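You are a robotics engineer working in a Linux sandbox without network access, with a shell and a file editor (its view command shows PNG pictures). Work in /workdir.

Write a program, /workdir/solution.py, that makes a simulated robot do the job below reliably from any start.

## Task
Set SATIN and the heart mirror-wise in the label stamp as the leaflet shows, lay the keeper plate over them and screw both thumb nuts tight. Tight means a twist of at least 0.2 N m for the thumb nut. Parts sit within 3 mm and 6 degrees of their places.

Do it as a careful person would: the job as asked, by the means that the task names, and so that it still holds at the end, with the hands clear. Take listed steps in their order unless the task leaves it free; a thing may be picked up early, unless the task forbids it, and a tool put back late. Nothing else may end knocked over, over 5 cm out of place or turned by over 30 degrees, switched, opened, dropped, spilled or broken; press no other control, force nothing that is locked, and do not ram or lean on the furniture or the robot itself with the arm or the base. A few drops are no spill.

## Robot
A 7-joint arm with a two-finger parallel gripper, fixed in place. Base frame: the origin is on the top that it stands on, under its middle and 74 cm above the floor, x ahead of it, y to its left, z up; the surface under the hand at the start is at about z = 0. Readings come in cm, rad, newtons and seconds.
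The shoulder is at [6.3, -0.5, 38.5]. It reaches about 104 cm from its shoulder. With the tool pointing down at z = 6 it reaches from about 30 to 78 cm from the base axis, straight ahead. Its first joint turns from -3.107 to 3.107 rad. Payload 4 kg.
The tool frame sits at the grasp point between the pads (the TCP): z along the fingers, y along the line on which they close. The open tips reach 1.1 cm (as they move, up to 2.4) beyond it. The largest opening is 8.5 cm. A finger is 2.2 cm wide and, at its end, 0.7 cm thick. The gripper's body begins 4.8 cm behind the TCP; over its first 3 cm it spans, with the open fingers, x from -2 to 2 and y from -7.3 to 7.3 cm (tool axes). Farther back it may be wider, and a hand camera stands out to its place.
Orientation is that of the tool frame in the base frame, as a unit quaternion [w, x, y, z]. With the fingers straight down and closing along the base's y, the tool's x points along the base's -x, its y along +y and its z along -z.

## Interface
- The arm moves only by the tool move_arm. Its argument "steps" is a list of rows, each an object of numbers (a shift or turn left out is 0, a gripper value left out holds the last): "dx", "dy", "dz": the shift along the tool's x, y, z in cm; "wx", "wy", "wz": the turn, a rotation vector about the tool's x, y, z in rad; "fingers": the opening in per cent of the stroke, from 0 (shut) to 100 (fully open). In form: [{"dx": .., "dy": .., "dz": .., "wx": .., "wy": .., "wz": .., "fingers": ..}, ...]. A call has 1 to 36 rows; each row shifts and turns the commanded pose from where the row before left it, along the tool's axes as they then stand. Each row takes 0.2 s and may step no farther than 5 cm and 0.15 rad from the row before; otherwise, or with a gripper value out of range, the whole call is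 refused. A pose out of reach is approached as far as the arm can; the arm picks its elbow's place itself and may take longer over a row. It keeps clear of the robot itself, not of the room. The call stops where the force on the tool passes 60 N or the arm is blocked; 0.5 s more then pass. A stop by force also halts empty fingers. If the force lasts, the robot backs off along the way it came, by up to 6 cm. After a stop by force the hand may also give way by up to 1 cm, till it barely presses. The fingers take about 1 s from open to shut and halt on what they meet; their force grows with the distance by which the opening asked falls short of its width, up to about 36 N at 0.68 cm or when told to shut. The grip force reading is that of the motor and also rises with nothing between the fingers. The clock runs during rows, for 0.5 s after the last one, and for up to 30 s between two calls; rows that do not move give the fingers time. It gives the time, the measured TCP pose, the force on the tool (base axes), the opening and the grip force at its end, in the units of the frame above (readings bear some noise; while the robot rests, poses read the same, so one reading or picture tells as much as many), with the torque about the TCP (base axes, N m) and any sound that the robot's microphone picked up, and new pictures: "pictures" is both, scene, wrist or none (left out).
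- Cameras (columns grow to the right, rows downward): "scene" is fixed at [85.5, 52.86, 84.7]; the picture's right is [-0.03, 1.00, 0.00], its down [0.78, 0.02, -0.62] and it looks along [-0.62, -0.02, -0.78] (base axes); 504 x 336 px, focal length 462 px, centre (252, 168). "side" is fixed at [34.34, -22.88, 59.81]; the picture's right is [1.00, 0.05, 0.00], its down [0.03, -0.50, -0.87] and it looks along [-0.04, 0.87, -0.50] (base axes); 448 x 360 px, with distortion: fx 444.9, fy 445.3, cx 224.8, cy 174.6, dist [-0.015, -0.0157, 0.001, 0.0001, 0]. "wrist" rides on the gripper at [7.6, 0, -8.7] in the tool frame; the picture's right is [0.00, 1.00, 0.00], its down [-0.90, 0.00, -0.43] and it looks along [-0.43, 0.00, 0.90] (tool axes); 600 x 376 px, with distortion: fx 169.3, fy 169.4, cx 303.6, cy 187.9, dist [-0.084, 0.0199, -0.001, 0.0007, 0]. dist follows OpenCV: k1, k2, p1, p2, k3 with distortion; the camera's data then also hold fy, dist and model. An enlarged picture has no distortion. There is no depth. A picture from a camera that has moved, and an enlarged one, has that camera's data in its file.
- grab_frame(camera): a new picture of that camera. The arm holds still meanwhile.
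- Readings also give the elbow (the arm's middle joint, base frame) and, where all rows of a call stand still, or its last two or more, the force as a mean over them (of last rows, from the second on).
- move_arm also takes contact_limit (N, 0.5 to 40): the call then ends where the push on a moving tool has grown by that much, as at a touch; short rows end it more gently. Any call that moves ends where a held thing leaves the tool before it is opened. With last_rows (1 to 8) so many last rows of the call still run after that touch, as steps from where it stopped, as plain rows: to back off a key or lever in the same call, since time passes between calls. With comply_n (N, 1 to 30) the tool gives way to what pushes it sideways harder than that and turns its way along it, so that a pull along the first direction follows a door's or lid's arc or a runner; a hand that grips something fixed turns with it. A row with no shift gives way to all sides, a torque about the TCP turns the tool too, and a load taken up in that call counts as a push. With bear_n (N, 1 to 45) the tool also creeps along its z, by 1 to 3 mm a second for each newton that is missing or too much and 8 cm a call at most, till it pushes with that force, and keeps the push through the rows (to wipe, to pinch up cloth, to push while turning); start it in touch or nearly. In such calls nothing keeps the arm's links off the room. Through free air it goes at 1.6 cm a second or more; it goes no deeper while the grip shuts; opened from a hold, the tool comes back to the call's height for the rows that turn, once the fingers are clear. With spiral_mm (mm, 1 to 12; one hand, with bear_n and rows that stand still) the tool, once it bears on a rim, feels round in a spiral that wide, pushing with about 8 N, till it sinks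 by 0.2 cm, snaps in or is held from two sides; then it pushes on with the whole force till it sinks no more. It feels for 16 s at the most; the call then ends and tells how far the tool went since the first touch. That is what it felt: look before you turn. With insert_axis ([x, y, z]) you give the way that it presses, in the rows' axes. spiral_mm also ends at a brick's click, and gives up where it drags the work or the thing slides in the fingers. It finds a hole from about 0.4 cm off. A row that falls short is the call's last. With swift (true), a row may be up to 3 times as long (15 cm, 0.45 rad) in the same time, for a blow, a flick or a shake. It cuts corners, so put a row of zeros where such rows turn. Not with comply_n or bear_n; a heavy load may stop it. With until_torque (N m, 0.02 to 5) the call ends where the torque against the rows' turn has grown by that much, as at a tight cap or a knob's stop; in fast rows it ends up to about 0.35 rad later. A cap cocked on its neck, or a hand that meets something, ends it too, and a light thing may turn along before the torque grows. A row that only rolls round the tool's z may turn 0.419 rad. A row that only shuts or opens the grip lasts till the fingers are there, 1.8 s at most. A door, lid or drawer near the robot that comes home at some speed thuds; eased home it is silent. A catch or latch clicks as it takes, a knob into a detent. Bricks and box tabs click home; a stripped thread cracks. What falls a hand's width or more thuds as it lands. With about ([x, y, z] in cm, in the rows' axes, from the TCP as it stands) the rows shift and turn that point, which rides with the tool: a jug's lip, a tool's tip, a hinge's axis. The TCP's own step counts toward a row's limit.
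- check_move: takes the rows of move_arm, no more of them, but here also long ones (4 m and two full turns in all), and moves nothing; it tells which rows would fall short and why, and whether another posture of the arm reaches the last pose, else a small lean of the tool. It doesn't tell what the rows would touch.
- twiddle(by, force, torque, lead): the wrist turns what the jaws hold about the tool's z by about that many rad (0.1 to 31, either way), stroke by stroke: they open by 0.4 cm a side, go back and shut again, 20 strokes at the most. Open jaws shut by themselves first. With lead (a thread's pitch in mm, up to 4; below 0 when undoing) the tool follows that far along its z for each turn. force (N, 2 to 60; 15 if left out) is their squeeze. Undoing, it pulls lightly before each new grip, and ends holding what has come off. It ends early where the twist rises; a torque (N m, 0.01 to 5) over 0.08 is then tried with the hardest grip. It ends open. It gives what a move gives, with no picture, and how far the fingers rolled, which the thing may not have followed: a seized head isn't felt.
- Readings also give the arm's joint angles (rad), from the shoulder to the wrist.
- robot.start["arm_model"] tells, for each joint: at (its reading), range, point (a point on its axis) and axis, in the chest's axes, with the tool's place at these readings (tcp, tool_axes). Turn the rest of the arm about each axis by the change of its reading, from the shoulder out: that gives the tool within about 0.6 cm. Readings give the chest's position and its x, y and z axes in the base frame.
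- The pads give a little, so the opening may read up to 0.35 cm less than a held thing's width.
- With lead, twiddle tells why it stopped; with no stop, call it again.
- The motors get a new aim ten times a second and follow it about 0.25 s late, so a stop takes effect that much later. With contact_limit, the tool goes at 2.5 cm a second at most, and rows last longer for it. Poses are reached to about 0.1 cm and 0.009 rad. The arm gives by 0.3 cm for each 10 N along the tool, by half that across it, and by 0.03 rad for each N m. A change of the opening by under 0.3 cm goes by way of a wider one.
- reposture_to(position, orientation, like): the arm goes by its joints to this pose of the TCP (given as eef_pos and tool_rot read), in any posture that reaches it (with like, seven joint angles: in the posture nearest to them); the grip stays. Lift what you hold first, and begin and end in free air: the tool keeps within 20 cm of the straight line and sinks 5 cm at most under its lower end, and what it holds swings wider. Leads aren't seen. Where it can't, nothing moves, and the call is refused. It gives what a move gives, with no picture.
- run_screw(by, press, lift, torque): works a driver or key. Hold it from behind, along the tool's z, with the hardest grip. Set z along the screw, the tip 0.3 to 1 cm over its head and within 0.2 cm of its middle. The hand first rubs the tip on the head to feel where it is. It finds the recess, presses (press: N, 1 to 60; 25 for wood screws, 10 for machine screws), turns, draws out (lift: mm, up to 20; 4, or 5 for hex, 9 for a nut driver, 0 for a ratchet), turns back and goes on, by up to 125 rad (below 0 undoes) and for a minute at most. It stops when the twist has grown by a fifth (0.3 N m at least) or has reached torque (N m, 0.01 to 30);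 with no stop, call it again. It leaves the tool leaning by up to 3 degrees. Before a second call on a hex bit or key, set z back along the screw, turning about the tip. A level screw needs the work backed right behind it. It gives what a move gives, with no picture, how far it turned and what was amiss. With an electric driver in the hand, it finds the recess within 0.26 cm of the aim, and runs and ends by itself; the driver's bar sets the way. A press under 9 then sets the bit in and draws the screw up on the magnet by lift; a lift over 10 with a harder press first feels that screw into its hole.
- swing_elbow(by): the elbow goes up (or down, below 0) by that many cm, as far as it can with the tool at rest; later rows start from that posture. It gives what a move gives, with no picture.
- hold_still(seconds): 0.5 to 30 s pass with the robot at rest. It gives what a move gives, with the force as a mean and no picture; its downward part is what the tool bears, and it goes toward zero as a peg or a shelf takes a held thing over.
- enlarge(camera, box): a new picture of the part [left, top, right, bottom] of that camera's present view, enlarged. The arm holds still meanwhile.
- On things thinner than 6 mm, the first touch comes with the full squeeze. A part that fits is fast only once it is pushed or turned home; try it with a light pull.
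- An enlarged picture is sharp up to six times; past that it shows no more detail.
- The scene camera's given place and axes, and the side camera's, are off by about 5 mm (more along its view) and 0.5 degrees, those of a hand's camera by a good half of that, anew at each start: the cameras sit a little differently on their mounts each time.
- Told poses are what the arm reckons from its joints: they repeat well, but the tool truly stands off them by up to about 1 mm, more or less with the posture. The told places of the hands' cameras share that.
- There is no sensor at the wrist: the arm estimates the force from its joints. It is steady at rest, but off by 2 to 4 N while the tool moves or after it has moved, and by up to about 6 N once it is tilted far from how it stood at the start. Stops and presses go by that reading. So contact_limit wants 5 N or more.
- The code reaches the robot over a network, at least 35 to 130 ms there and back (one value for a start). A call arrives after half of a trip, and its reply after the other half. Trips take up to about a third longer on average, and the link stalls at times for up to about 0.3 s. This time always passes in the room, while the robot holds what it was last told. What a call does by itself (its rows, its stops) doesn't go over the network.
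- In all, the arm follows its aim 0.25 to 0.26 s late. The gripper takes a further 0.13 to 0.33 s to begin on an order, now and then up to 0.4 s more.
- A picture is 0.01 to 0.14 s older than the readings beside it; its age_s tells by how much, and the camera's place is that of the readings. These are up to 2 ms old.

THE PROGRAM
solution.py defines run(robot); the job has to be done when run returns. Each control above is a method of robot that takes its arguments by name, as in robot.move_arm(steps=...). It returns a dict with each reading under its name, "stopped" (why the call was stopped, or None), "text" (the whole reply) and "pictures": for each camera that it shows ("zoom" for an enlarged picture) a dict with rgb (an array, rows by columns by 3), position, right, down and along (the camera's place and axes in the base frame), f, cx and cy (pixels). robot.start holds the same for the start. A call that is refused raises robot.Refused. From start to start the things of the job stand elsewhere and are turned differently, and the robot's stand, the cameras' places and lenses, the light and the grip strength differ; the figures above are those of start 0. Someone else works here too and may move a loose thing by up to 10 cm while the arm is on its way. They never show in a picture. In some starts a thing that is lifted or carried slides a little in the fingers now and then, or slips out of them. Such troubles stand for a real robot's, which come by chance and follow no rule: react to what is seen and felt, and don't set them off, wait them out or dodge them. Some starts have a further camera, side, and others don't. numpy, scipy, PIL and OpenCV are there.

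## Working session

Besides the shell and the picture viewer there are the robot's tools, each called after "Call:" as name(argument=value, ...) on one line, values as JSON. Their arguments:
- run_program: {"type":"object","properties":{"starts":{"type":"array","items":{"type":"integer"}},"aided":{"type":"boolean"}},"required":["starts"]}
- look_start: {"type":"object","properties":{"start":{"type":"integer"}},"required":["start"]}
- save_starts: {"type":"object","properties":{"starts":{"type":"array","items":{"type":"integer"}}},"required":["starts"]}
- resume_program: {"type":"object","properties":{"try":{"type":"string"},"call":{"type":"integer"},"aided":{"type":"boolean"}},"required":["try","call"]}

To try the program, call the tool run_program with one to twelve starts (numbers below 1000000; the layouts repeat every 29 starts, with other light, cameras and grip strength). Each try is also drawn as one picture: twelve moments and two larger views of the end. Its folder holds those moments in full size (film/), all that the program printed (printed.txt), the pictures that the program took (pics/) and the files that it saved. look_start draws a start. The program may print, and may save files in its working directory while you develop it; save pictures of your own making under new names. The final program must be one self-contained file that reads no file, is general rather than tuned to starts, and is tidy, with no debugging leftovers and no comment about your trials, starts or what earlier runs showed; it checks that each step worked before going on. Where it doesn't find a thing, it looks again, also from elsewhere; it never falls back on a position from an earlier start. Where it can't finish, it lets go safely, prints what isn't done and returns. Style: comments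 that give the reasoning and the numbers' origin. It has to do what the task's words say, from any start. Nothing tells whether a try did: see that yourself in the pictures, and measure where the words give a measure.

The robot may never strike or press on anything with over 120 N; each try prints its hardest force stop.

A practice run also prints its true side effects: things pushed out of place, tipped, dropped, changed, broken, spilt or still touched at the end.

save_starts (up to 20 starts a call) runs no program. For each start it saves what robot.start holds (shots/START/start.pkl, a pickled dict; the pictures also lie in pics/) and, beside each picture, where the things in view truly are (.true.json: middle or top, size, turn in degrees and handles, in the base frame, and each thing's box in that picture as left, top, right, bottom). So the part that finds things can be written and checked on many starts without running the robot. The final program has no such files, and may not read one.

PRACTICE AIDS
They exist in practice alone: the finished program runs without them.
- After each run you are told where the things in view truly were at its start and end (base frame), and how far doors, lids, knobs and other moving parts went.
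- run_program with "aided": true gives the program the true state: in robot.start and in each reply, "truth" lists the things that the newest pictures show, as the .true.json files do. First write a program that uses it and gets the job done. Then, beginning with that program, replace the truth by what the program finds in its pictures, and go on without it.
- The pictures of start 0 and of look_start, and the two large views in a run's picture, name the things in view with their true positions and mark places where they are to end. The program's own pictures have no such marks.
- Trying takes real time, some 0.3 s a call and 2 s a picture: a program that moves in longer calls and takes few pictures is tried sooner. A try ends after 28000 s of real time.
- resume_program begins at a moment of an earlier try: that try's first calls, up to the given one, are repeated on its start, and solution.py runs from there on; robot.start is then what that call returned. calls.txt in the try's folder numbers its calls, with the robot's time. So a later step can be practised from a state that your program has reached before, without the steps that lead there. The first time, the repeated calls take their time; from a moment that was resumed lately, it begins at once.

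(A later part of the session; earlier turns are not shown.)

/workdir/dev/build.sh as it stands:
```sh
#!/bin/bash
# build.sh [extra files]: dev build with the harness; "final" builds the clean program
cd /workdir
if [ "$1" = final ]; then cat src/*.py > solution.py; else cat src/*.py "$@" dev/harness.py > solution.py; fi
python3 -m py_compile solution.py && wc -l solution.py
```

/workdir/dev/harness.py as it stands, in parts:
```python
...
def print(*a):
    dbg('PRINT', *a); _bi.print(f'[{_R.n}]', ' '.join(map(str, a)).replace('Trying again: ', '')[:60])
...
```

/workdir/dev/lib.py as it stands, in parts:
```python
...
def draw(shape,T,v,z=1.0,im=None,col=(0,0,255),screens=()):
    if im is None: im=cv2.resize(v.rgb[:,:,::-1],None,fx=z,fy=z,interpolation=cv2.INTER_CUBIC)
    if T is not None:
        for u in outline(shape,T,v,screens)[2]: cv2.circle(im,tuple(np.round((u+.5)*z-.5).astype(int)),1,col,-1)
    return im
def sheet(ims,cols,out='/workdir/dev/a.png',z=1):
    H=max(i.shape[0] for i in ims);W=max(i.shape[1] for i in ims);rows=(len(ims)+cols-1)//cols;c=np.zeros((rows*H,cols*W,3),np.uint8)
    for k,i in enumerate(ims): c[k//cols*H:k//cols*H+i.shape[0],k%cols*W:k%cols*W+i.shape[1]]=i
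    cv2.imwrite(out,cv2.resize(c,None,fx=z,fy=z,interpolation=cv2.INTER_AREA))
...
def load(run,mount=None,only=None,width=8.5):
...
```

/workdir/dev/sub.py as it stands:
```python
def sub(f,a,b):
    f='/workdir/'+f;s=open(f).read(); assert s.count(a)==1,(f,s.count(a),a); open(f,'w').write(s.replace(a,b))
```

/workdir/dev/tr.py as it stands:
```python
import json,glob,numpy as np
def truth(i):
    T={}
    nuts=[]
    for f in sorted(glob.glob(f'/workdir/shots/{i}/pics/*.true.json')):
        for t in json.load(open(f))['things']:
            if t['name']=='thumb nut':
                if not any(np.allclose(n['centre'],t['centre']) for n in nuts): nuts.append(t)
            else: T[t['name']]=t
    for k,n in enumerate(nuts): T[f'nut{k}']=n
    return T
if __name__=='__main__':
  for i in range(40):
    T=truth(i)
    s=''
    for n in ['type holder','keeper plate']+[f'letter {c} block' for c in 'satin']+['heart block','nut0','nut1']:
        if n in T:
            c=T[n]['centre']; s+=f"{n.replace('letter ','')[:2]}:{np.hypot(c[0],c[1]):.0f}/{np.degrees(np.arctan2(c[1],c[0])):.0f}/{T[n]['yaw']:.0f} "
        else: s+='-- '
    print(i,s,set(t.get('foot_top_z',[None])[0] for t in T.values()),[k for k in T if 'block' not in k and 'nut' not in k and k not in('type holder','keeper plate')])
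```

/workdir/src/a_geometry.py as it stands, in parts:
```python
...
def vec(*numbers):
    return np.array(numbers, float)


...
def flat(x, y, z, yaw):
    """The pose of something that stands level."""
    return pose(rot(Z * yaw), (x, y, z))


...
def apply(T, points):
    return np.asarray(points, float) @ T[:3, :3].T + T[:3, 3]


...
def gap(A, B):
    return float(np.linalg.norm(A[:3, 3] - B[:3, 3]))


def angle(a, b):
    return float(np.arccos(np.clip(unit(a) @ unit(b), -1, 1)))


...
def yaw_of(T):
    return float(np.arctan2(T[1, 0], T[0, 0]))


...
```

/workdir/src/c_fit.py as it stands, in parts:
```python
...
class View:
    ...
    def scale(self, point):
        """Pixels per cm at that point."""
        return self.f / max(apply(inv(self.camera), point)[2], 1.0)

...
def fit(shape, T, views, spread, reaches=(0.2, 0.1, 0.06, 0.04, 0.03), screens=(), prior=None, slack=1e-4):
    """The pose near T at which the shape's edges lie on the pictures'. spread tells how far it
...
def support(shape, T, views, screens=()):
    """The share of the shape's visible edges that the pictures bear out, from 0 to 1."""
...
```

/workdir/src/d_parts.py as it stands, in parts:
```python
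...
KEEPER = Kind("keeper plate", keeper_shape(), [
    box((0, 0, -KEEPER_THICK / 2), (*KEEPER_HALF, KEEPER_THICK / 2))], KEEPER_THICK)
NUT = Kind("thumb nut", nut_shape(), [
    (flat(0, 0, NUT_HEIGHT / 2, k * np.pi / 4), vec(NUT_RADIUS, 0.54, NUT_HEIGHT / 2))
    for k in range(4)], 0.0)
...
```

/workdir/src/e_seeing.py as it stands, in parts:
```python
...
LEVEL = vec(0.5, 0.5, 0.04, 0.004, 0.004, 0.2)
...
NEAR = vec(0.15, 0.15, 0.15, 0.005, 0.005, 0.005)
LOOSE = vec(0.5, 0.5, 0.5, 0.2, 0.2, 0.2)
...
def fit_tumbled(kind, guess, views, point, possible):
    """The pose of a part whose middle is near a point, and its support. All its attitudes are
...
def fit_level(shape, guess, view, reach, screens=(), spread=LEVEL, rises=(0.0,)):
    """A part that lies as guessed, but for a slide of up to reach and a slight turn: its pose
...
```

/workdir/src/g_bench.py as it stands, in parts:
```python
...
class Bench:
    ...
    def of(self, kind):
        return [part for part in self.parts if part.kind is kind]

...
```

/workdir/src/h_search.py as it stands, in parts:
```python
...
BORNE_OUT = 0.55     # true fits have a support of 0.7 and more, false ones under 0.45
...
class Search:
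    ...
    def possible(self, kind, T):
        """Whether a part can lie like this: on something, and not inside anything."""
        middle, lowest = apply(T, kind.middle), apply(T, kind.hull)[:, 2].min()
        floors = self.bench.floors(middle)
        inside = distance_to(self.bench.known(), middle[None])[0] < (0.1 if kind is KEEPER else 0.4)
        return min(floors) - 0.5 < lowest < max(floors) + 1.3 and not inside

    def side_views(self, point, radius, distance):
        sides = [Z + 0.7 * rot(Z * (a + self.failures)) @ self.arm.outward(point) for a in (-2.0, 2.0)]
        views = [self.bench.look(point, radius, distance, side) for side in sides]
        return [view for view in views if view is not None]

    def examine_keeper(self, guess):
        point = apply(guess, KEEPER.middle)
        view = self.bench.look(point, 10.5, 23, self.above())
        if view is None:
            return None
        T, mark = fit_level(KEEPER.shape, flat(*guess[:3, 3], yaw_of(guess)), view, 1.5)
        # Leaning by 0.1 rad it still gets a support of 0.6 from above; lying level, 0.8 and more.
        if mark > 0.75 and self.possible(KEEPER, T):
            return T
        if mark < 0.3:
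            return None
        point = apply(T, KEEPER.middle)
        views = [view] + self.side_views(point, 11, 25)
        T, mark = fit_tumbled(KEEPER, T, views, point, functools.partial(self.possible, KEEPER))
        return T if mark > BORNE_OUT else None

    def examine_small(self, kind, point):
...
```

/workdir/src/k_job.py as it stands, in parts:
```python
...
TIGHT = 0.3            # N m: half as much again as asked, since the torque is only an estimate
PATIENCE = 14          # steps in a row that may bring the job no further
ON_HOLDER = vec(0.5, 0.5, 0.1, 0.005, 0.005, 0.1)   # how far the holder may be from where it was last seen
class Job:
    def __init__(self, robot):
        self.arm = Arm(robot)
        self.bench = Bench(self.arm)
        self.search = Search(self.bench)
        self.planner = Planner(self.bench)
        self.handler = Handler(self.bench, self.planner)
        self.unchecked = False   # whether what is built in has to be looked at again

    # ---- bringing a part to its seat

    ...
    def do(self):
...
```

```bash
cd /workdir; sed -n 231,400p src/k_job.py; cat dev/harness.py; cat dev/lib.py dev/show.sh dev/nuts.py
```

```text
        if seen is not None and seen > nut.seat[2, 3] - NUT_SEATS[0][2, 3] + 0.35:
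            nut.tight = 0
            self.note_turn(nut, max((THREAD_START - seen + 0.15) * 2 * np.pi / THREAD_PITCH, 0))
        T = self.over_nut(nut, grip, arm.roll)
        arm.follow([shift(z=2) @ T])
        if arm.feel_to(T) and gap(arm.tool, T) > 0.25:
            bench.holder.sure = False
            raise Mishap("the fingers met something on the way to the thumb nut")
        arm.settle(T, vec(0.04, 0.04, 0.08, 0.015, 0.015, 0.1))
        by = min(RUN_DOWN - nut.turned, 31) if nut.turned < RUN_DOWN - 1 else 5.0
        stopped = arm.take(arm.robot.twiddle(by=float(by), torque=TIGHT, lead=10 * THREAD_PITCH)) or ""
        rolled = abs(arm.reply["fingers rolled"])
        dbg('   twiddle', rolled, arm.reply['strokes'], stopped, 'dz', round(arm.tool[2, 3] - T[2, 3], 2), 'xy', (arm.tool - T)[:2, 3], round(nut.turned + rolled, 1), arm.reply['torque'])
        self.note_turn(nut, nut.turned + rolled)
        nut.tight = nut.tight + 1 if "rose to the torque" in stopped else 0
        arm.rise(5.5)

    def move_holder(self):
        plan = self.planner.to_workplace()
        if plan is None:
            self.bench.holder.sure = False
            raise Mishap("the holder can't be brought to where it can be worked on")
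        self.handler.pick(self.bench.holder, plan)
        self.handler.put_down(plan.target)

    # ---- the order of things

    def steps_left(self):
        """What is still to do, in the leaflet's order."""
        seated = [part for part in self.bench.parts if part.seat is not None]
        nuts = [part for part in seated if part.kind is NUT]
        left = [f"set the {glyph} block" for glyph in WORD if all(part.glyph != glyph for part in seated)]
        left += ["lay the keeper plate"] * all(part.kind is not KEEPER for part in seated)
        left += ["put a thumb nut on"] * (len(NUT_SEATS) - len(nuts))
        # A stop by torque counts once a second one, after the other nut's turn, has borne it out.
        return left + ["screw a thumb nut tight"] * (len(NUT_SEATS) - sum(nut.tight > 1 for nut in nuts))

    def next_part(self):
        """The part to build in next and its seat. While the wanted letter hasn't been read on
        any block, it is a block that lies down."""
        bench = self.bench
        loose = {kind: [part for part in bench.of(kind) if part.seat is None] for kind in (BLOCK, KEEPER, NUT)}
        if loose[BLOCK]:
            k = len(WORD) - len(loose[BLOCK])
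            blocks = [part for glyph in (WORD[k], None) for part in loose[BLOCK] if part.glyph == glyph]
            if not blocks:
                raise Stuck(f"there is no {WORD[k]} block")
            return blocks[0], BLOCK_SEATS[k]
        if loose[KEEPER]:
            return loose[KEEPER][0], KEEPER_SEAT
        taken = [part.seat for part in bench.of(NUT) if part.seat is not None]
        return loose[NUT][0], next(seat for seat in NUT_SEATS if all(gap(seat, other) > 5 for other in taken))

    def in_the_way(self):
        """Loose parts that lie on the holder, the one farthest from the row's start first."""
        holder = self.bench.holder
        places = {part: apply(inv(holder.pose), part.middle) for part in self.bench.parts
                  if part.seat is None and part is not holder}
        return sorted((part for part, place in places.items() if np.all(np.abs(place[:2]) < BASE_HALF)),
                      key=lambda part: places[part][0])

    def holder_is_ready(self):
        """An empty holder has to lie well; one that is partly filled is only moved if it must be."""
        T = self.bench.holder.pose
        if any(part.seat is not None for part in self.bench.parts):
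            return self.planner.workable(T, -1)
        return self.planner.workable(T, 0) and T[2, 2] > np.cos(0.012)

    def step(self):
        """Does the next thing that the state of the bench calls for."""
        bench = self.bench
        astray = [part for part in bench.parts if not part.sure]
        nuts = [nut for nut in bench.of(NUT) if nut.seat is not None]
        if bench.board is None:
            self.search.find_board()
        elif astray:
            self.unchecked |= astray[0].kind is HOLDER
            self.search.locate(astray[0])
        elif any(self.search.missing(kind) for kind in WANTED):
            self.search.survey()
        elif bench.held is not None:
            self.handler.empty_hand()
        elif self.in_the_way():
            self.handler.bring_in(self.in_the_way()[0])
        elif not self.holder_is_ready():
            self.move_holder()
        elif self.unchecked:
            self.check_seats()
        elif any(nut.turned < RUN_DOWN - 1 for nut in nuts):
            self.turn_nut(min(nuts, key=lambda nut: nut.turned))
        elif len(nuts) == len(NUT_SEATS):
            self.turn_nut(min(nuts, key=lambda nut: (nut.tight, nut.turned)))
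            self.unchecked = not self.steps_left()
        else:
            self.build_in(*self.next_part())

    def back_off(self):
        """Lifts the hand out from among the parts."""
        if self.arm.tool[2, 3] < 10:
            self.arm.rise(5)
        self.bench.check_hold()

    def do(self):
        fewest, idle, mishap = np.inf, 0, None
        while self.steps_left() or self.unchecked:
            if len(self.steps_left()) < fewest:
                fewest, idle = len(self.steps_left()), 0
            # Looking for parts doesn't count: each mishap may put several of them in doubt.
            idle += mishap is not None or all(part.sure for part in self.bench.parts)
            if idle > PATIENCE:
                raise Stuck(mishap or "the job gets no further")
            try:
                if mishap is not None:
                    self.back_off()
                mishap = None
                self.step()
            except (Mishap, self.arm.robot.Refused, np.linalg.LinAlgError) as trouble:
                print(f"Trying again: {trouble}.")
                mishap = trouble

    def withdraw(self):
        """Leaves the hand empty, open and clear of everything."""
        bench, arm = self.bench, self.arm
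        try:
            if bench.held is not None:
                self.back_off()
                self.handler.empty_hand()
        except (Mishap, arm.robot.Refused):
            if bench.held is not None:
                arm.feel_to(shift(z=-arm.tool[2, 3]) @ arm.aim, 0.3)
                self.handler.let_go()
        arm.rise(max(16 - arm.tool[2, 3], 0))
        arm.grip(FULL_OPENING)


def run(robot):
    job = Job(robot)
    try:
        job.do()
        print("Done: SATIN and the heart are set, the keeper plate is on and both thumb nuts are tight.")
    except Stuck as trouble:
        print(f"Stopped: {trouble}. Not done: {', '.join(job.steps_left())}.")
    finally:
        job.withdraw()

# ================= development harness (not part of the final program)
import json as _js, traceback as _tb, time as _time, builtins as _bi
np.set_printoptions(precision=3, suppress=True, linewidth=200)
class _Rec:
    def __init__(s, robot):
        s._r = robot; s.start = robot.start; s.Refused = robot.Refused; s.log = []; s.clock = robot.start['clock']; s.truth = {}; s.n = 0; s.npic = 0; s.pics = []
        s._keep('start', {}, robot.start)
    def _keep(s, name, kw, r):
        q = dict(r)
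        if q.get('pictures'):
            q['pictures'] = {c: dict(p, rgb=None) for c, p in q['pictures'].items()}
            s.npic += 1
            if name != 'start': s.pics.append(dict(n=s.n, eef=list(s.eef), width=s.width, truth=r.get('truth')))
        if 'eef_pos' in q: s.eef, s.width = q['eef_pos'], q['grip_width']
        s.log.append((name, kw, q)); s.clock = r.get('clock', s.clock)
        if r.get('truth'): s.last_truth = r['truth']
    def __getattr__(s, name):
        f = getattr(s._r, name)
        def g(**kw):
            r = f(**kw); s.n += 1; s._keep(name, kw, r)
            if r.get('stopped') or r.get('sound'): dbg('   STOP', name, {k: v for k, v in kw.items() if k != 'steps'}, str(r.get('stopped')).split('; the commanded')[0][:200], r.get('sound', ''), r.get('force'))
            return r
        return g
_R = None
_TXT = []
def dbg(*a):
    _TXT.append((f'[{_R.n} {_R.clock:.0f}s] ' if _R else '') + ' '.join(map(str, a)))
def print(*a):
    dbg('PRINT', *a); _bi.print(f'[{_R.n}]', ' '.join(map(str, a)).replace('Trying again: ', '')[:60])
def _wrap(owner, name, show):
    f = getattr(owner, name) if not isinstance(owner, dict) else owner[name]
    def g(*a, **k):
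        r = f(*a, **k)
        try: show(r, *a, **k)
        except Exception: _tb.print_exc()
        return r
    if isinstance(owner, dict): owner[name] = g
    else: setattr(owner, name, g)
def _p(T): return None if T is None else f'{np.round(T[:3,3],2)} yaw {np.degrees(yaw_of(T)):.1f} tilt {np.degrees(angle(T[:3,2],Z)):.1f}'
def _vs(part):
    if part is None: return ''
    best = None
    for t in getattr(_R, 'last_truth', []):
        d = np.linalg.norm(np.array(t['centre']) - part.middle)
        if best is None or d < best[0]: best = (d, t)
    return '' if best is None else f"| true {best[1]['name']} off {np.round(part.middle-best[1]['centre'],2)} yaw {best[1].get('yaw')} tilt {best[1].get('tilt')}"
_wrap(Search, 'examine', lambda r, s, kind, guess: dbg('examine', kind.name, np.round(guess[:3,3],1), '->', r, _p(r.pose) if r else '', _vs(r)))
0 and _wrap(globals(), 'fit_level', lambda r, kind, *a, **k: dbg('   fit_level', kind.name, _p(r[0]), round(r[1],2)))
_wrap(globals(), 'fit_upright_block', lambda r, *a, **k: dbg('   upright', r[1], round(r[2],2)))
_wrap(globals(), 'fit_flat_nut', lambda r, *a, **k: dbg('   flat nut', _p(r[0]), round(r[1],2), _M[-2:]))
_wrap(globals(), 'fit_tumbled', lambda r, *a, **k: dbg('   any', _p(r[0]), round(r[1],2)))
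_wrap(globals(), 'calibrate', lambda r, m, *a, **k: dbg('   calibrate', twist_between(m, r[0]), _p(r[1])))
_wrap(globals(), 'print_contrast', lambda r, *a, **k: r is not None and dbg('   print', round(r,2)))
_wrap(globals(), 'fit_board', lambda r, b, *a, **k: dbg('   board', _p(b), '->', _p(r)))
for _n in ('spot_patches', 'spot_nuts', 'spot_plates'):
    _wrap(globals(), _n, lambda r, *a, _n=_n, **k: dbg('  ', _n, [(round(float(m),2), *map(float,np.round(T[:3,3],0))) for m, T in r[:10]]))
_wrap(Planner, 'cheapest', lambda r, s, part, *a: dbg('plan', part, r and (round(r.cost,2), r.opening, r.askew, 'pick', s.arm.polar(r.tool_at(part)), 'place', s.arm.polar(r.target @ r.grip.tool), 'tilt', round(angle(r.target[:3,2],Z),2))))
def _off(s, seat): return (inv(s.bench.holder.pose) @ s.arm.tool @ s.bench.in_hand)[:3, 3] - seat[:3, 3]
_M = []
_wrap(globals(), 'support', lambda r, *a, **k: _M.append(round(r, 2)))
_wrap(Handler, 'confirm', lambda r, s, part: dbg('   confirm', part, _M[-1], _vs(part)))
_wrap(Handler, 'pick', lambda r, s, part, plan: dbg('   picked', part, s.arm.width, s.arm.reply['grasp_force']))
_wrap(Handler, 'measure_grip', lambda r, s: dbg('   in hand', s.bench.held, _M[-2:], twist_between(inv(s.grip.tool), s.bench.in_hand)))
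_wrap(Job, 'lower', lambda r, s, seat, *a: dbg('   lowered', _off(s, seat), s.arm.force))
_wrap(Arm, 'feel_in', lambda r, s, *a: dbg('   FELT', a))
def _see(f):
    def g(s, point):
        T = s.bench.holder.pose
        try: return f(s, point)
        finally: dbg('   holder', _M[-1], twist_between(T, s.bench.holder.pose))
    return g
Job.see_holder = _see(Job.see_holder)
_real_run = run
def run(robot):
    global _R
    _R = _Rec(robot); t = _time.process_time()
    try: _real_run(_R)
    except Exception: dbg(_tb.format_exc()); _bi.print(_tb.format_exc()[-250:])
    finally:
        open('pics.txt', 'w').write(_js.dumps(_R.pics, default=lambda o: np.asarray(o).tolist()))
        open('log.txt', 'w').write('\n'.join(f"{i} {n} { {k: (len(v) if k == 'steps' else v) for k, v in kw.items()} } " + ' '.join(f'{k}={r.get(k)}' for k in ('clock', 'eef_pos', 'force', 'torque', 'grip_width', 'grasp_force', 'stopped')) for i, (n, kw, r) in enumerate(_R.log)))
        dbg('END calls', _R.n, 'pics', _R.npic, 'cpu', round(_time.process_time() - t))
        open('dbg.txt', 'w').write('\n'.join(_TXT) + '\n')
import pickle,sys,glob,time
sys.path.insert(0,'/workdir/dev')
for _f in sorted(glob.glob('/workdir/src/*.py')): exec(compile(open(_f).read(),_f,'exec'))
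np.set_printoptions(precision=3,suppress=True,linewidth=200)
def told(s):
    R=np.array([s['right'],s['down'],s['along']]).T;U,_,V=np.linalg.svd(R);return pose(U@V,s['position'])
def draw(shape,T,v,z=1.0,im=None,col=(0,0,255),screens=()):
    if im is None: im=cv2.resize(v.rgb[:,:,::-1],None,fx=z,fy=z,interpolation=cv2.INTER_CUBIC)
    if T is not None:
        for u in outline(shape,T,v,screens)[2]: cv2.circle(im,tuple(np.round((u+.5)*z-.5).astype(int)),1,col,-1)
    return im
def sheet(ims,cols,out='/workdir/dev/a.png',z=1):
    H=max(i.shape[0] for i in ims);W=max(i.shape[1] for i in ims);rows=(len(ims)+cols-1)//cols;c=np.zeros((rows*H,cols*W,3),np.uint8)
    for k,i in enumerate(ims): c[k//cols*H:k//cols*H+i.shape[0],k%cols*W:k%cols*W+i.shape[1]]=i
    cv2.imwrite(out,cv2.resize(c,None,fx=z,fy=z,interpolation=cv2.INTER_AREA))
import re,json,os
from tr import truth
def load(run,mount=None,only=None,width=8.5):
    d=f'/workdir/runs/{run}';st=int(run.split('start')[1]);out=[]
    if mount is None:
        mount=pose(CAMERA_AXES,CAMERA_PLACE)
        for f in ('dbg.txt','printed.txt'):
            m=os.path.exists(f'{d}/{f}') and re.search(r'calibrate \[(.*?)\]',open(f'{d}/{f}').read())
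            if m: mount=nudge(mount,np.array(m.group(1).split(),float));break
    L=json.load(open(d+'/pics.txt')) if os.path.exists(d+'/pics.txt') else None
    c=told_camera(json.load(open(d+'/pics/000_wrist.json')))
    e0=eval(re.search(r'eef_pos=(\[.*?\])',open(d+'/log.txt').readline()).group(1)) if L else pickle.load(open(f'/workdir/shots/{st}/start.pkl','rb'))['eef_pos']
    off=c[:3,3]-c[:3,:3]@CAMERA_AXES.T@CAMERA_PLACE-e0
    files=[f for f in glob.glob(d+'/pics/*_zoom.png')+glob.glob(d+'/pics/*_wrist.png') if not os.path.basename(f).startswith('000')]
    files.sort(key=lambda f:int(os.path.basename(f).split('_')[0]))
    calls=[int(l.split()[0]) for l in open(d+'/calls.txt') if 'enlarge' in l or 'grab_frame' in l]
    for k,f in enumerate(files):
        if only is not None and calls[k] not in only: continue
        p=json.load(open(f[:-3]+'json'));p['rgb']=cv2.imread(f)[:,:,::-1]
        c=told_camera(p);R=c[:3,:3]@CAMERA_AXES.T;tool=pose(R,c[:3,3]-R@CAMERA_PLACE-off);w=width
        if L: w=L[k]['width'];tool[:3,3]=L[k]['eef']
        v=View(p,tool@mount,moved_boxes(tool,hand_screens(w)));v.tool=tool;v.i=calls[k];v.load=[];v.file=f
        v.truth=L[k]['truth'] if L else None;out.append(v)
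    return out
def crop(v,P,rad,size=150,im=None):
    u=v.project(np.array(P,float))[0];h=rad*v.scale(np.array(P,float));k=size/(2*h)
    return cv2.warpAffine(v.rgb[:,:,::-1] if im is None else im,np.array([[k,0,size/2-k*u[0]],[0,k,size/2-k*u[1]]]),(size,size),flags=cv2.INTER_CUBIC)
#!/bin/bash
# show.sh run [from [to]] : the debug log, shortened
awk -v a=${2:-0} -v b=${3:-99999} '{ if (match($0,/^\[[0-9]+/)) n=substr($0,2,RLENGTH-1)+0; if (n>=a && n<=b) print }' /workdir/runs/$1/dbg.txt | sed 's/np.float64//g; s/array//g; s/the force on the tool changed by as much as was asked/touch/; s/  */ /g' | cut -c1-${W:-210}
import json,sys,re
for run in sys.argv[1:]:
    L=json.load(open(f'/workdir/runs/{run}/pics.txt'))
    tw=[(int(m.group(1)),m.group(2)) for m in re.finditer(r'\[(\d+) \d+s\]\s+twiddle (.*?) dz',open(f'/workdir/runs/{run}/dbg.txt').read())]
    print('==',run)
    for n,txt in tw:
        def st(p):
            return ' '.join(f"{t['name'][0]}{t['name'][-1]} z{t['centre'][2]} y{t.get('yaw')} t{t.get('tilt')};" for t in (p['truth'] or []) if ('nut' in t['name'] and t['centre'][2]>3) or 'keeper' in t['name'] or 'holder' in t['name'])
        a=[p for p in L if p['n']>n][:1]
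        print(n,txt[:40],'->',st(a[0]) if a else '')
```

```bash
cd /workdir; W=170 dev/show.sh 012_start2 190 260 | head -50; grep -n "enlarge\|grab_frame" runs/012_start2/calls.txt | awk '$1+0>200 && $1+0<260' | cut -c1-90; cat dev/t_tumble.py | head -40; cat dev/sub.py
```

```text
[190 275s] over [-0.062 -0.018 1.055] [-0.2 -0.6 -0.3]
[191 278s] down False [-0.08 -0.058 0.206] [-2.1 -0.9 5.1]
[195 280s] seated heart block 0.82 0.82 [-0.206 -0.012 0.144 0.006 0.039 0.005]
[195 280s] plan keeper plate ((0.02), 6.0, 0.0, 'pick', ([-0.148, 40.067, 4.102, 0. , -0. , 0.932]), 'place', ([ 0.399, 51.64 , 6.36 , 0.003, 0.007, -0.752]), 'tilt', 0.0
[197 284s] confirm keeper plate 0.13 | true keeper plate off [ 0.02 -0.03 -0.01] yaw -135.0 tilt 0
[202 292s] picked keeper plate 4.57 21.4
[203 294s] STOP move_arm {} stopped in row 8: the held thing left the tool [-0.9, -0.3, 0.5]
[203 294s] PRINT Trying again: the keeper plate slipped out of the fingers.
[207 299s] examine keeper plate [45.6 -6.1 1.7] -> None 
[209 301s] spot_plates [(0.77, 49.0, -1.0, 2.0), (0.75, 49.0, -1.0, 3.0), (0.45, 53.0, 19.0, 2.0), (0.43, 53.0, 18.0, 3.0), (0.35, 45.0, -3.0, 3.0), (0.35, 45.0, -3.0, 2.
[211 304s] examine keeper plate [48.9 -0.6 1.7] -> None 
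[213 305s] examine keeper plate [48.7 -0.8 2.9] -> keeper plate [48.65 -0.84 2.9 ] yaw 30.2 tilt 0.0 | true keeper plate off [-0.05 -0.14 0.05] yaw -150.0 tilt 7
[213 305s] plan keeper plate ((1.09), 6.0, 0.0, 'pick', ([-0.02 , 42.658, 5.014, -0. , 0.001, 0.547]), 'place', ([ 0.399, 51.647, 7.31 , 0.003, 0.007, -0.752]), 'tilt', 0
[215 307s] confirm keeper plate 0.72 | true keeper plate off [-0.7 -0.45 0.07] yaw -150.0 tilt 7
[215 307s] PRINT Trying again: the keeper plate has moved.
[217 310s] plan keeper plate ((0.49), 6.0, 0.0, 'pick', ([-0.027, 42.016, 4.762, -0.001, 0.002, 0.555]), 'place', ([ 0.399, 51.645, 7.04 , 0.003, 0.007, -0.752]), 'tilt',
[219 311s] confirm keeper plate 0.02 | true keeper plate off [-0.69 -0.47 0.07] yaw -150.0 tilt 7
[224 319s] picked keeper plate 4.57 20.8
[226 322s] in hand keeper plate [0.63 0.74] [ 0.053 -0.009 -0.086 0.002 0.016 -0.004] [ 0.553 -0.014 -0.072 0. 0.098 -0.001]
[227 322s] sight 0.67 [-1.184 -0.047 0.009 0. 0. -0.019]
[230 325s] in hand keeper plate [0.82 0.79] [ 0.032 0.004 0.016 0.001 0.003 -0.001] [ 0.356 0.009 -0.037 0.001 -0.009 -0.001]
[231 325s] sight 0.86 [-1.054 0.022 -0.111 -0. -0. 0.018]
[233 327s] over [-0.003 -0.049 2.044] [ 0.7 -0.4 -0.6]
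[234 330s] STOP move_arm {'contact_limit': 9.0} stopped in row 13: touch [-0.1, -1.1, 1.8]
[234 330s] down True [-0.089 -0.08 0.685] [-0.1 -1.1 1.8]
[235 348s] felt [-0.164 0.003 0.588] [ 1.3 -0.6 5.9] None
[236 364s] felt [-0.312 -0.122 0.531] [-0.9 0.1 7.8] None
[239 367s] seated keeper plate 0.69 0.61 [0.019 0.136 0.078 0.004 0.023 0. ]
[239 367s] plan thumb nut ((0.0), 4.0, 0.0, 'pick', ([-0.244, 27.439, 4.359, 0. , 0. , -0.02 ]), 'place', ([ 0.455, 48.848, 8.202, 0.003, 0.007, 0.238]), 'tilt', 0.01)
[241 371s] confirm thumb nut 0.14 | true thumb nut off [-0. -0.06 0.02] yaw 23.0 tilt 0
[246 378s] picked thumb nut 2.56 21.5
[248 382s] in hand thumb nut [0.81 0.73] [ 0.007 -0.014 0.086 -0.017 -0.008 0. ] [-0.013 0.012 0.139 -0.023 -0.011 0. ]
[249 382s] sight 0.53 [-0.049 0.073 -0.014 -0. 0. 0.006]
[252 385s] in hand thumb nut [0.8 0.73] [-0.004 0.006 0.004 -0.001 -0.002 -0. ] [-0.004 0.007 0.005 -0. -0.002 -0. ]
[253 385s] sight 0.55 [-0.167 0.004 0.056 -0.001 -0. -0.001]
[257 390s] over [-0.007 0.022 1.503] [-0.1 -0.9 1.2]
[258 391s] STOP move_arm {'contact_limit': 9.0} stopped in row 5: touch [-0.7, -0.1, 1.4]
[258 391s] down True [ 0.018 -0.026 1.373] [-0.7 -0.1 1.4]
[260 456s] twiddle [0.22 0.065 1.65 ] clock: 456.2|eef_pos: [49.83, 21.29, 9.85]|tool_rot: [0.003, 0.005, 1.0, 0.004]|force: [0.1, -1.7, -0.1]|mean force: [0.21, -1.77, 0
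207:207 299.4 s enlarge
209:209 301.3 s enlarge
211:211 303.8 s enlarge
213:213 305.2 s enlarge
215:215 307.2 s enlarge
219:219 311.2 s enlarge
226:226 321.7 s enlarge
227:227 321.9 s enlarge
230:230 325.0 s enlarge
231:231 325.2 s enlarge
239:239 367.4 s enlarge
241:241 371.0 s enlarge
248:248 382.2 s enlarge
249:249 382.3 s enlarge
252:252 385.4 s enlarge
253:253 385.6 s enlarge
259:259 391.3 s enlarge
exec(open('/workdir/dev/lib.py').read())
mounts=pickle.load(open('/tmp/mounts.pkl','rb'))
cases=[('010_start16',[138,140,142],(44.9,40,2)),('010_start16',[277,279,281],(48,30.9,2)),('010_start16',[299,301,303],(48,30.9,2)),('012_start7',[26,28,30],(46.7,18,2.7)),('012_start7',[91,93,95],(44.5,18.7,2.4)),('012_start7',[99,101,103],(44.5,18.7,2.4)),('011_start2',[178,180,182],(57.2,7.2,2))]
for st in (5,10,13,18,23):
    for n,t in truth(st).items():
        if 'block' in n and t['tilt']>3: cases.append((f'009_start{st}',None,t['centre'],t['tilt']))
ims=[];rng=np.random.default_rng(1)
for run,only,p,*tilt in cases:
    p=vec(*p);V=load(run,mounts.get(run),only=only or range(13,90))
    if only is None: V=[v for v in V if np.linalg.norm(v.on_plane((300,188),p[2])[0]-p)<3.5 and np.linalg.norm(v.eye-p)<24][:3]
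    if len(V)<2: print(run,'no views');continue
    t0=time.time();T,m=fit_tumbled(BLOCK,None,V,p+rng.uniform(-.6,.6,3),lambda T:True)
    print(run,len(V),round(m,2),apply(T,BLOCK.middle)-p,'tilt',round(np.degrees(angle(T[:3,2],Z))),tilt,'low',round(apply(T,BLOCK.hull)[:,2].min(),2),round(time.time()-t0,1),'s')
    for v in (V+V)[:3]: ims.append(crop(v,p,3,200,draw(BLOCK.shape,T,v)))
sheet(ims,9)
def sub(f,a,b):
    f='/workdir/'+f;s=open(f).read(); assert s.count(a)==1,(f,s.count(a),a); open(f,'w').write(s.replace(a,b))
```

```bash
cd /workdir; cat > dev/t_keeper.py <<'E'
exec(open('/workdir/dev/lib.py').read())
V={v.i:v for v in load('012_start2',only=[207,209,211,213,215,219])}
print([t for t in V[213].truth if 'keeper' in t['name']])
for i,v in V.items(): print(i,v.eye,v.scale(vec(48.7,-.7,2.6)))
ims=[]
for ids in ((213,207,215),(213,215),(213,207)):
    vs=[V[i] for i in ids]
    for z in (1.7,2.9):
        T,m=fit_level(KEEPER.shape,flat(48.7,-.8,z,np.radians(30)),vs[0],1.5)
        L=fit(KEEPER.shape,T,vs,LEVEL,slack=0.1)
        print(ids,z,'level',round(m,2),[round(support(KEEPER.shape,fit(KEEPER.shape,L,[v],NEAR,(0.2,0.1,0.06)),[v]),2) for v in vs])
        F=fit(KEEPER.shape,T,vs,LOOSE,(0.6,0.5,0.4,0.3,0.25,0.2,0.15,0.1,0.06),slack=0.1)
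        print('   free',apply(F,KEEPER.middle),np.degrees(angle(F[:3,2],Z)),F[2,:2],[round(support(KEEPER.shape,fit(KEEPER.shape,F,[v],NEAR,(0.2,0.1,0.06)),[v]),2) for v in vs])
        t0=time.time();F,m=fit_tumbled(KEEPER,T,vs,apply(T,KEEPER.middle),lambda T:True)
        print('   tumbled',apply(F,KEEPER.middle),np.degrees(angle(F[:3,2],Z)),F[2,:2],m,time.time()-t0)
for v in V.values(): ims.append(draw(KEEPER.shape,F,v))
sheet(ims,3,z=0.8)
E
python3 dev/t_keeper.py
```

```text
[{'name': 'keeper plate', 'centre': [48.7, -0.7, 2.6], 'size': [17.2, 4.6, 0.5], 'yaw': -150.0, 'tilt': 7, 'foot_top_z': [1.2, 4.0]}]
207 [45.685 -6.145 24.443] 18.06454771678764
209 [45.749 -6.148 35.208] 10.89189787948388
211 [48.93  -0.585 24.442] 17.172342252390845
213 [48.702 -0.756 25.671] 16.27937171961256
215 [55.429  3.355 20.417] 22.39795660840855
219 [54.775  3.091 20.141] 22.711432468948015
(213, 207, 215) 1.7 level 0.47 [0.52, 0.42, 0.33]
   free [48.826 -0.728  2.694] 7.133027164988064 [-0.124 -0.002] [0.94, 0.91, 0.92]
   tumbled [48.72  -0.794  2.786] 6.477417920459219 [-0.113 -0.006] 0.9150054188558533 3.3401312828063965
(213, 207, 215) 2.9 level 0.78 [0.79, 0.66, 0.62]
   free [48.834 -0.727  2.74 ] 7.086084801964921 [-0.122 -0.016] [0.94, 0.91, 0.92]
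   tumbled [48.834 -0.726  2.733] 7.083280597271194 [-0.123 -0.012] 0.9263070729581395 3.321697235107422
(213, 215) 1.7 level 0.47 [0.52, 0.34]
   free [48.815 -0.714  2.695] 6.758510093594923 [-0.117 -0.015] [0.95, 0.92]
   tumbled [48.783 -0.737  2.619] 7.4661241876911735 [-0.128 -0.021] 0.9184930650026463 2.3097798824310303
(213, 215) 2.9 level 0.78 [0.79, 0.63]
   free [48.821 -0.711  2.737] 7.08362844484477 [-0.121 -0.026] [0.95, 0.93]
   tumbled [48.803 -0.721  2.734] 6.975741482184864 [-0.118 -0.029] 0.9366331685340519 2.210293769836426
(213, 207) 1.7 level 0.47 [0.51, 0.41]
   free [48.827 -0.747  2.626] 7.77919368293865 [-0.133  0.024] [0.91, 0.86]
   tumbled [48.861 -0.737  2.684] 6.8551471979376375 [-0.119 -0.004] 0.9267019927519726 2.2547428607940674
(213, 207) 2.9 level 0.78 [0.79, 0.66]
   free [48.847 -0.748  2.739] 6.980160501355195 [-0.121 -0.01 ] [0.94, 0.91]
   tumbled [48.853 -0.746  2.747] 7.007536139018432 [-0.122 -0.01 ] 0.9276560322244469 2.3393681049346924
```

View /workdir/dev/a.png

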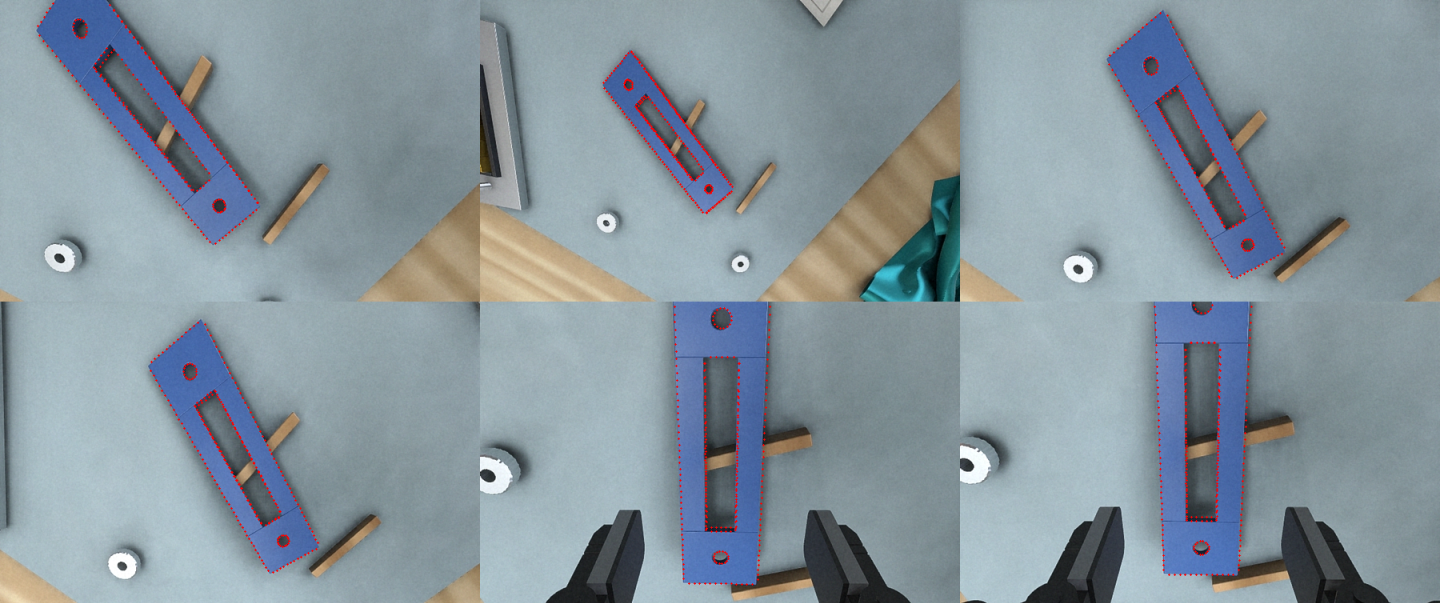

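```bash
cd /workdir; cat > /tmp/e1.py <<'E'
import sys; sys.path.insert(0,'dev')
from sub import sub
sub('src/h_search.py','''        T, mark = fit_level(KEEPER.shape, flat(*guess[:3, 3], yaw_of(guess)), view, 1.5)
        # Leaning by 0.1 rad it still gets a support of 0.6 from above; lying level, 0.8 and more.
        if mark > 0.75 and self.possible(KEEPER, T):
            return T
        if mark < 0.3:
            return None
        point = apply(T, KEEPER.middle)
        views = [view] + self.side_views(point, 11, 25)
        T, mark = fit_tumbled(KEEPER, T, views, point, functools.partial(self.possible, KEEPER))
        return T if mark > BORNE_OUT else None
''','''        level, mark = fit_level(KEEPER.shape, flat(*guess[:3, 3], yaw_of(guess)), view, 1.5)
        if mark < 0.3:
            return None
        # From above, a plate that leans on one rest looks much like a level one.
        T, point = level, apply(level, KEEPER.middle)
        views = [view] + self.side_views(point, 11, 25)
        if len(views) > 1:
            T, mark = fit_tumbled(KEEPER, level, views, point, functools.partial(self.possible, KEEPER))
        if mark < BORNE_OUT:
            return None
        return level if gap(T, level) < 0.3 and T[2, 2] > np.cos(0.03) else T
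''')
sub('src/h_search.py','lowest < max(floors) + 1.3 and','lowest < max(floors) + 1.6 and')
sub('src/k_job.py','PATIENCE = 14 ','PATIENCE = 20 ')
sub('src/k_job.py','''        self.unchecked = False   # whether what is built in has to be looked at again
''','''        self.unchecked = False   # whether what is built in has to be looked at again
        self.flaw = None         # what the last such look found wrong under the nuts
''')
sub('src/k_job.py','''        self.unchecked = False
        if suspects:
            for part in''','''        self.unchecked, self.flaw = False, None
        if suspects and any(nut.seat is not None for nut in bench.of(NUT)):
            self.flaw = "the keeper plate doesn't lie flat on the row"
        elif suspects:
            for part in''')
sub('src/k_job.py','''        job.do()
        print("Done: SATIN and the heart are set, the keeper plate is on and both thumb nuts are tight.")
''','''        job.do()
        print(f"Not right: {job.flaw}." if job.flaw else
              "Done: SATIN and the heart are set, the keeper plate is on and both thumb nuts are tight.")
''')
E
python3 /tmp/e1.py; python3 -m pyflakes --version 2>&1 | head -1; dev/build.sh; cat > dev/unused.py <<'E'
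import ast,re,glob,builtins
s=''.join(open(f).read() for f in sorted(glob.glob('/workdir/src/*.py')))
t=ast.parse(s)
names=set()
for n in ast.walk(t):
    if isinstance(n,(ast.FunctionDef,ast.ClassDef)): names.add(n.name)
    if isinstance(n,ast.Name) and isinstance(n.ctx,ast.Store): names.add(n.id)
    if isinstance(n,ast.Attribute) and isinstance(n.ctx,ast.Store): names.add(n.attr)
    if isinstance(n,ast.arg): names.add(n.arg)
    if isinstance(n,(ast.Import,ast.ImportFrom)): names|={a.asname or a.name for a in n.names}
    if isinstance(n,ast.ExceptHandler) and n.name: names.add(n.name)
loads={n.id for n in ast.walk(t) if isinstance(n,ast.Name) and isinstance(n.ctx,ast.Load)}
attrs={n.attr for n in ast.walk(t) if isinstance(n,ast.Attribute) and isinstance(n.ctx,ast.Load)}
print('unused',sorted(names-loads-attrs))
print('undefined',sorted(loads-names-set(dir(builtins))))
# per function: locals never read
for f in ast.walk(t):
    if isinstance(f,ast.FunctionDef):
        st={n.id for n in ast.walk(f) if isinstance(n,ast.Name) and isinstance(n.ctx,ast.Store)}|{a.arg for a in f.args.args}
        ld={n.id for n in ast.walk(f) if isinstance(n,ast.Name) and isinstance(n.ctx,ast.Load)}
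        u=st-ld-{'_','self'}
        if u: print(f.name,'unused locals',u)
print('long',[i+1 for i,l in enumerate(s.split('\n')) if len(l)>120])
E
python3 dev/unused.py
```

```text
python3.13: No module named pyflakes
2441 solution.py
unused ['_', '__init__', '__str__', 'run']
undefined ['_R', 'dbg']
long [1821, 2139, 2180, 2225]
```

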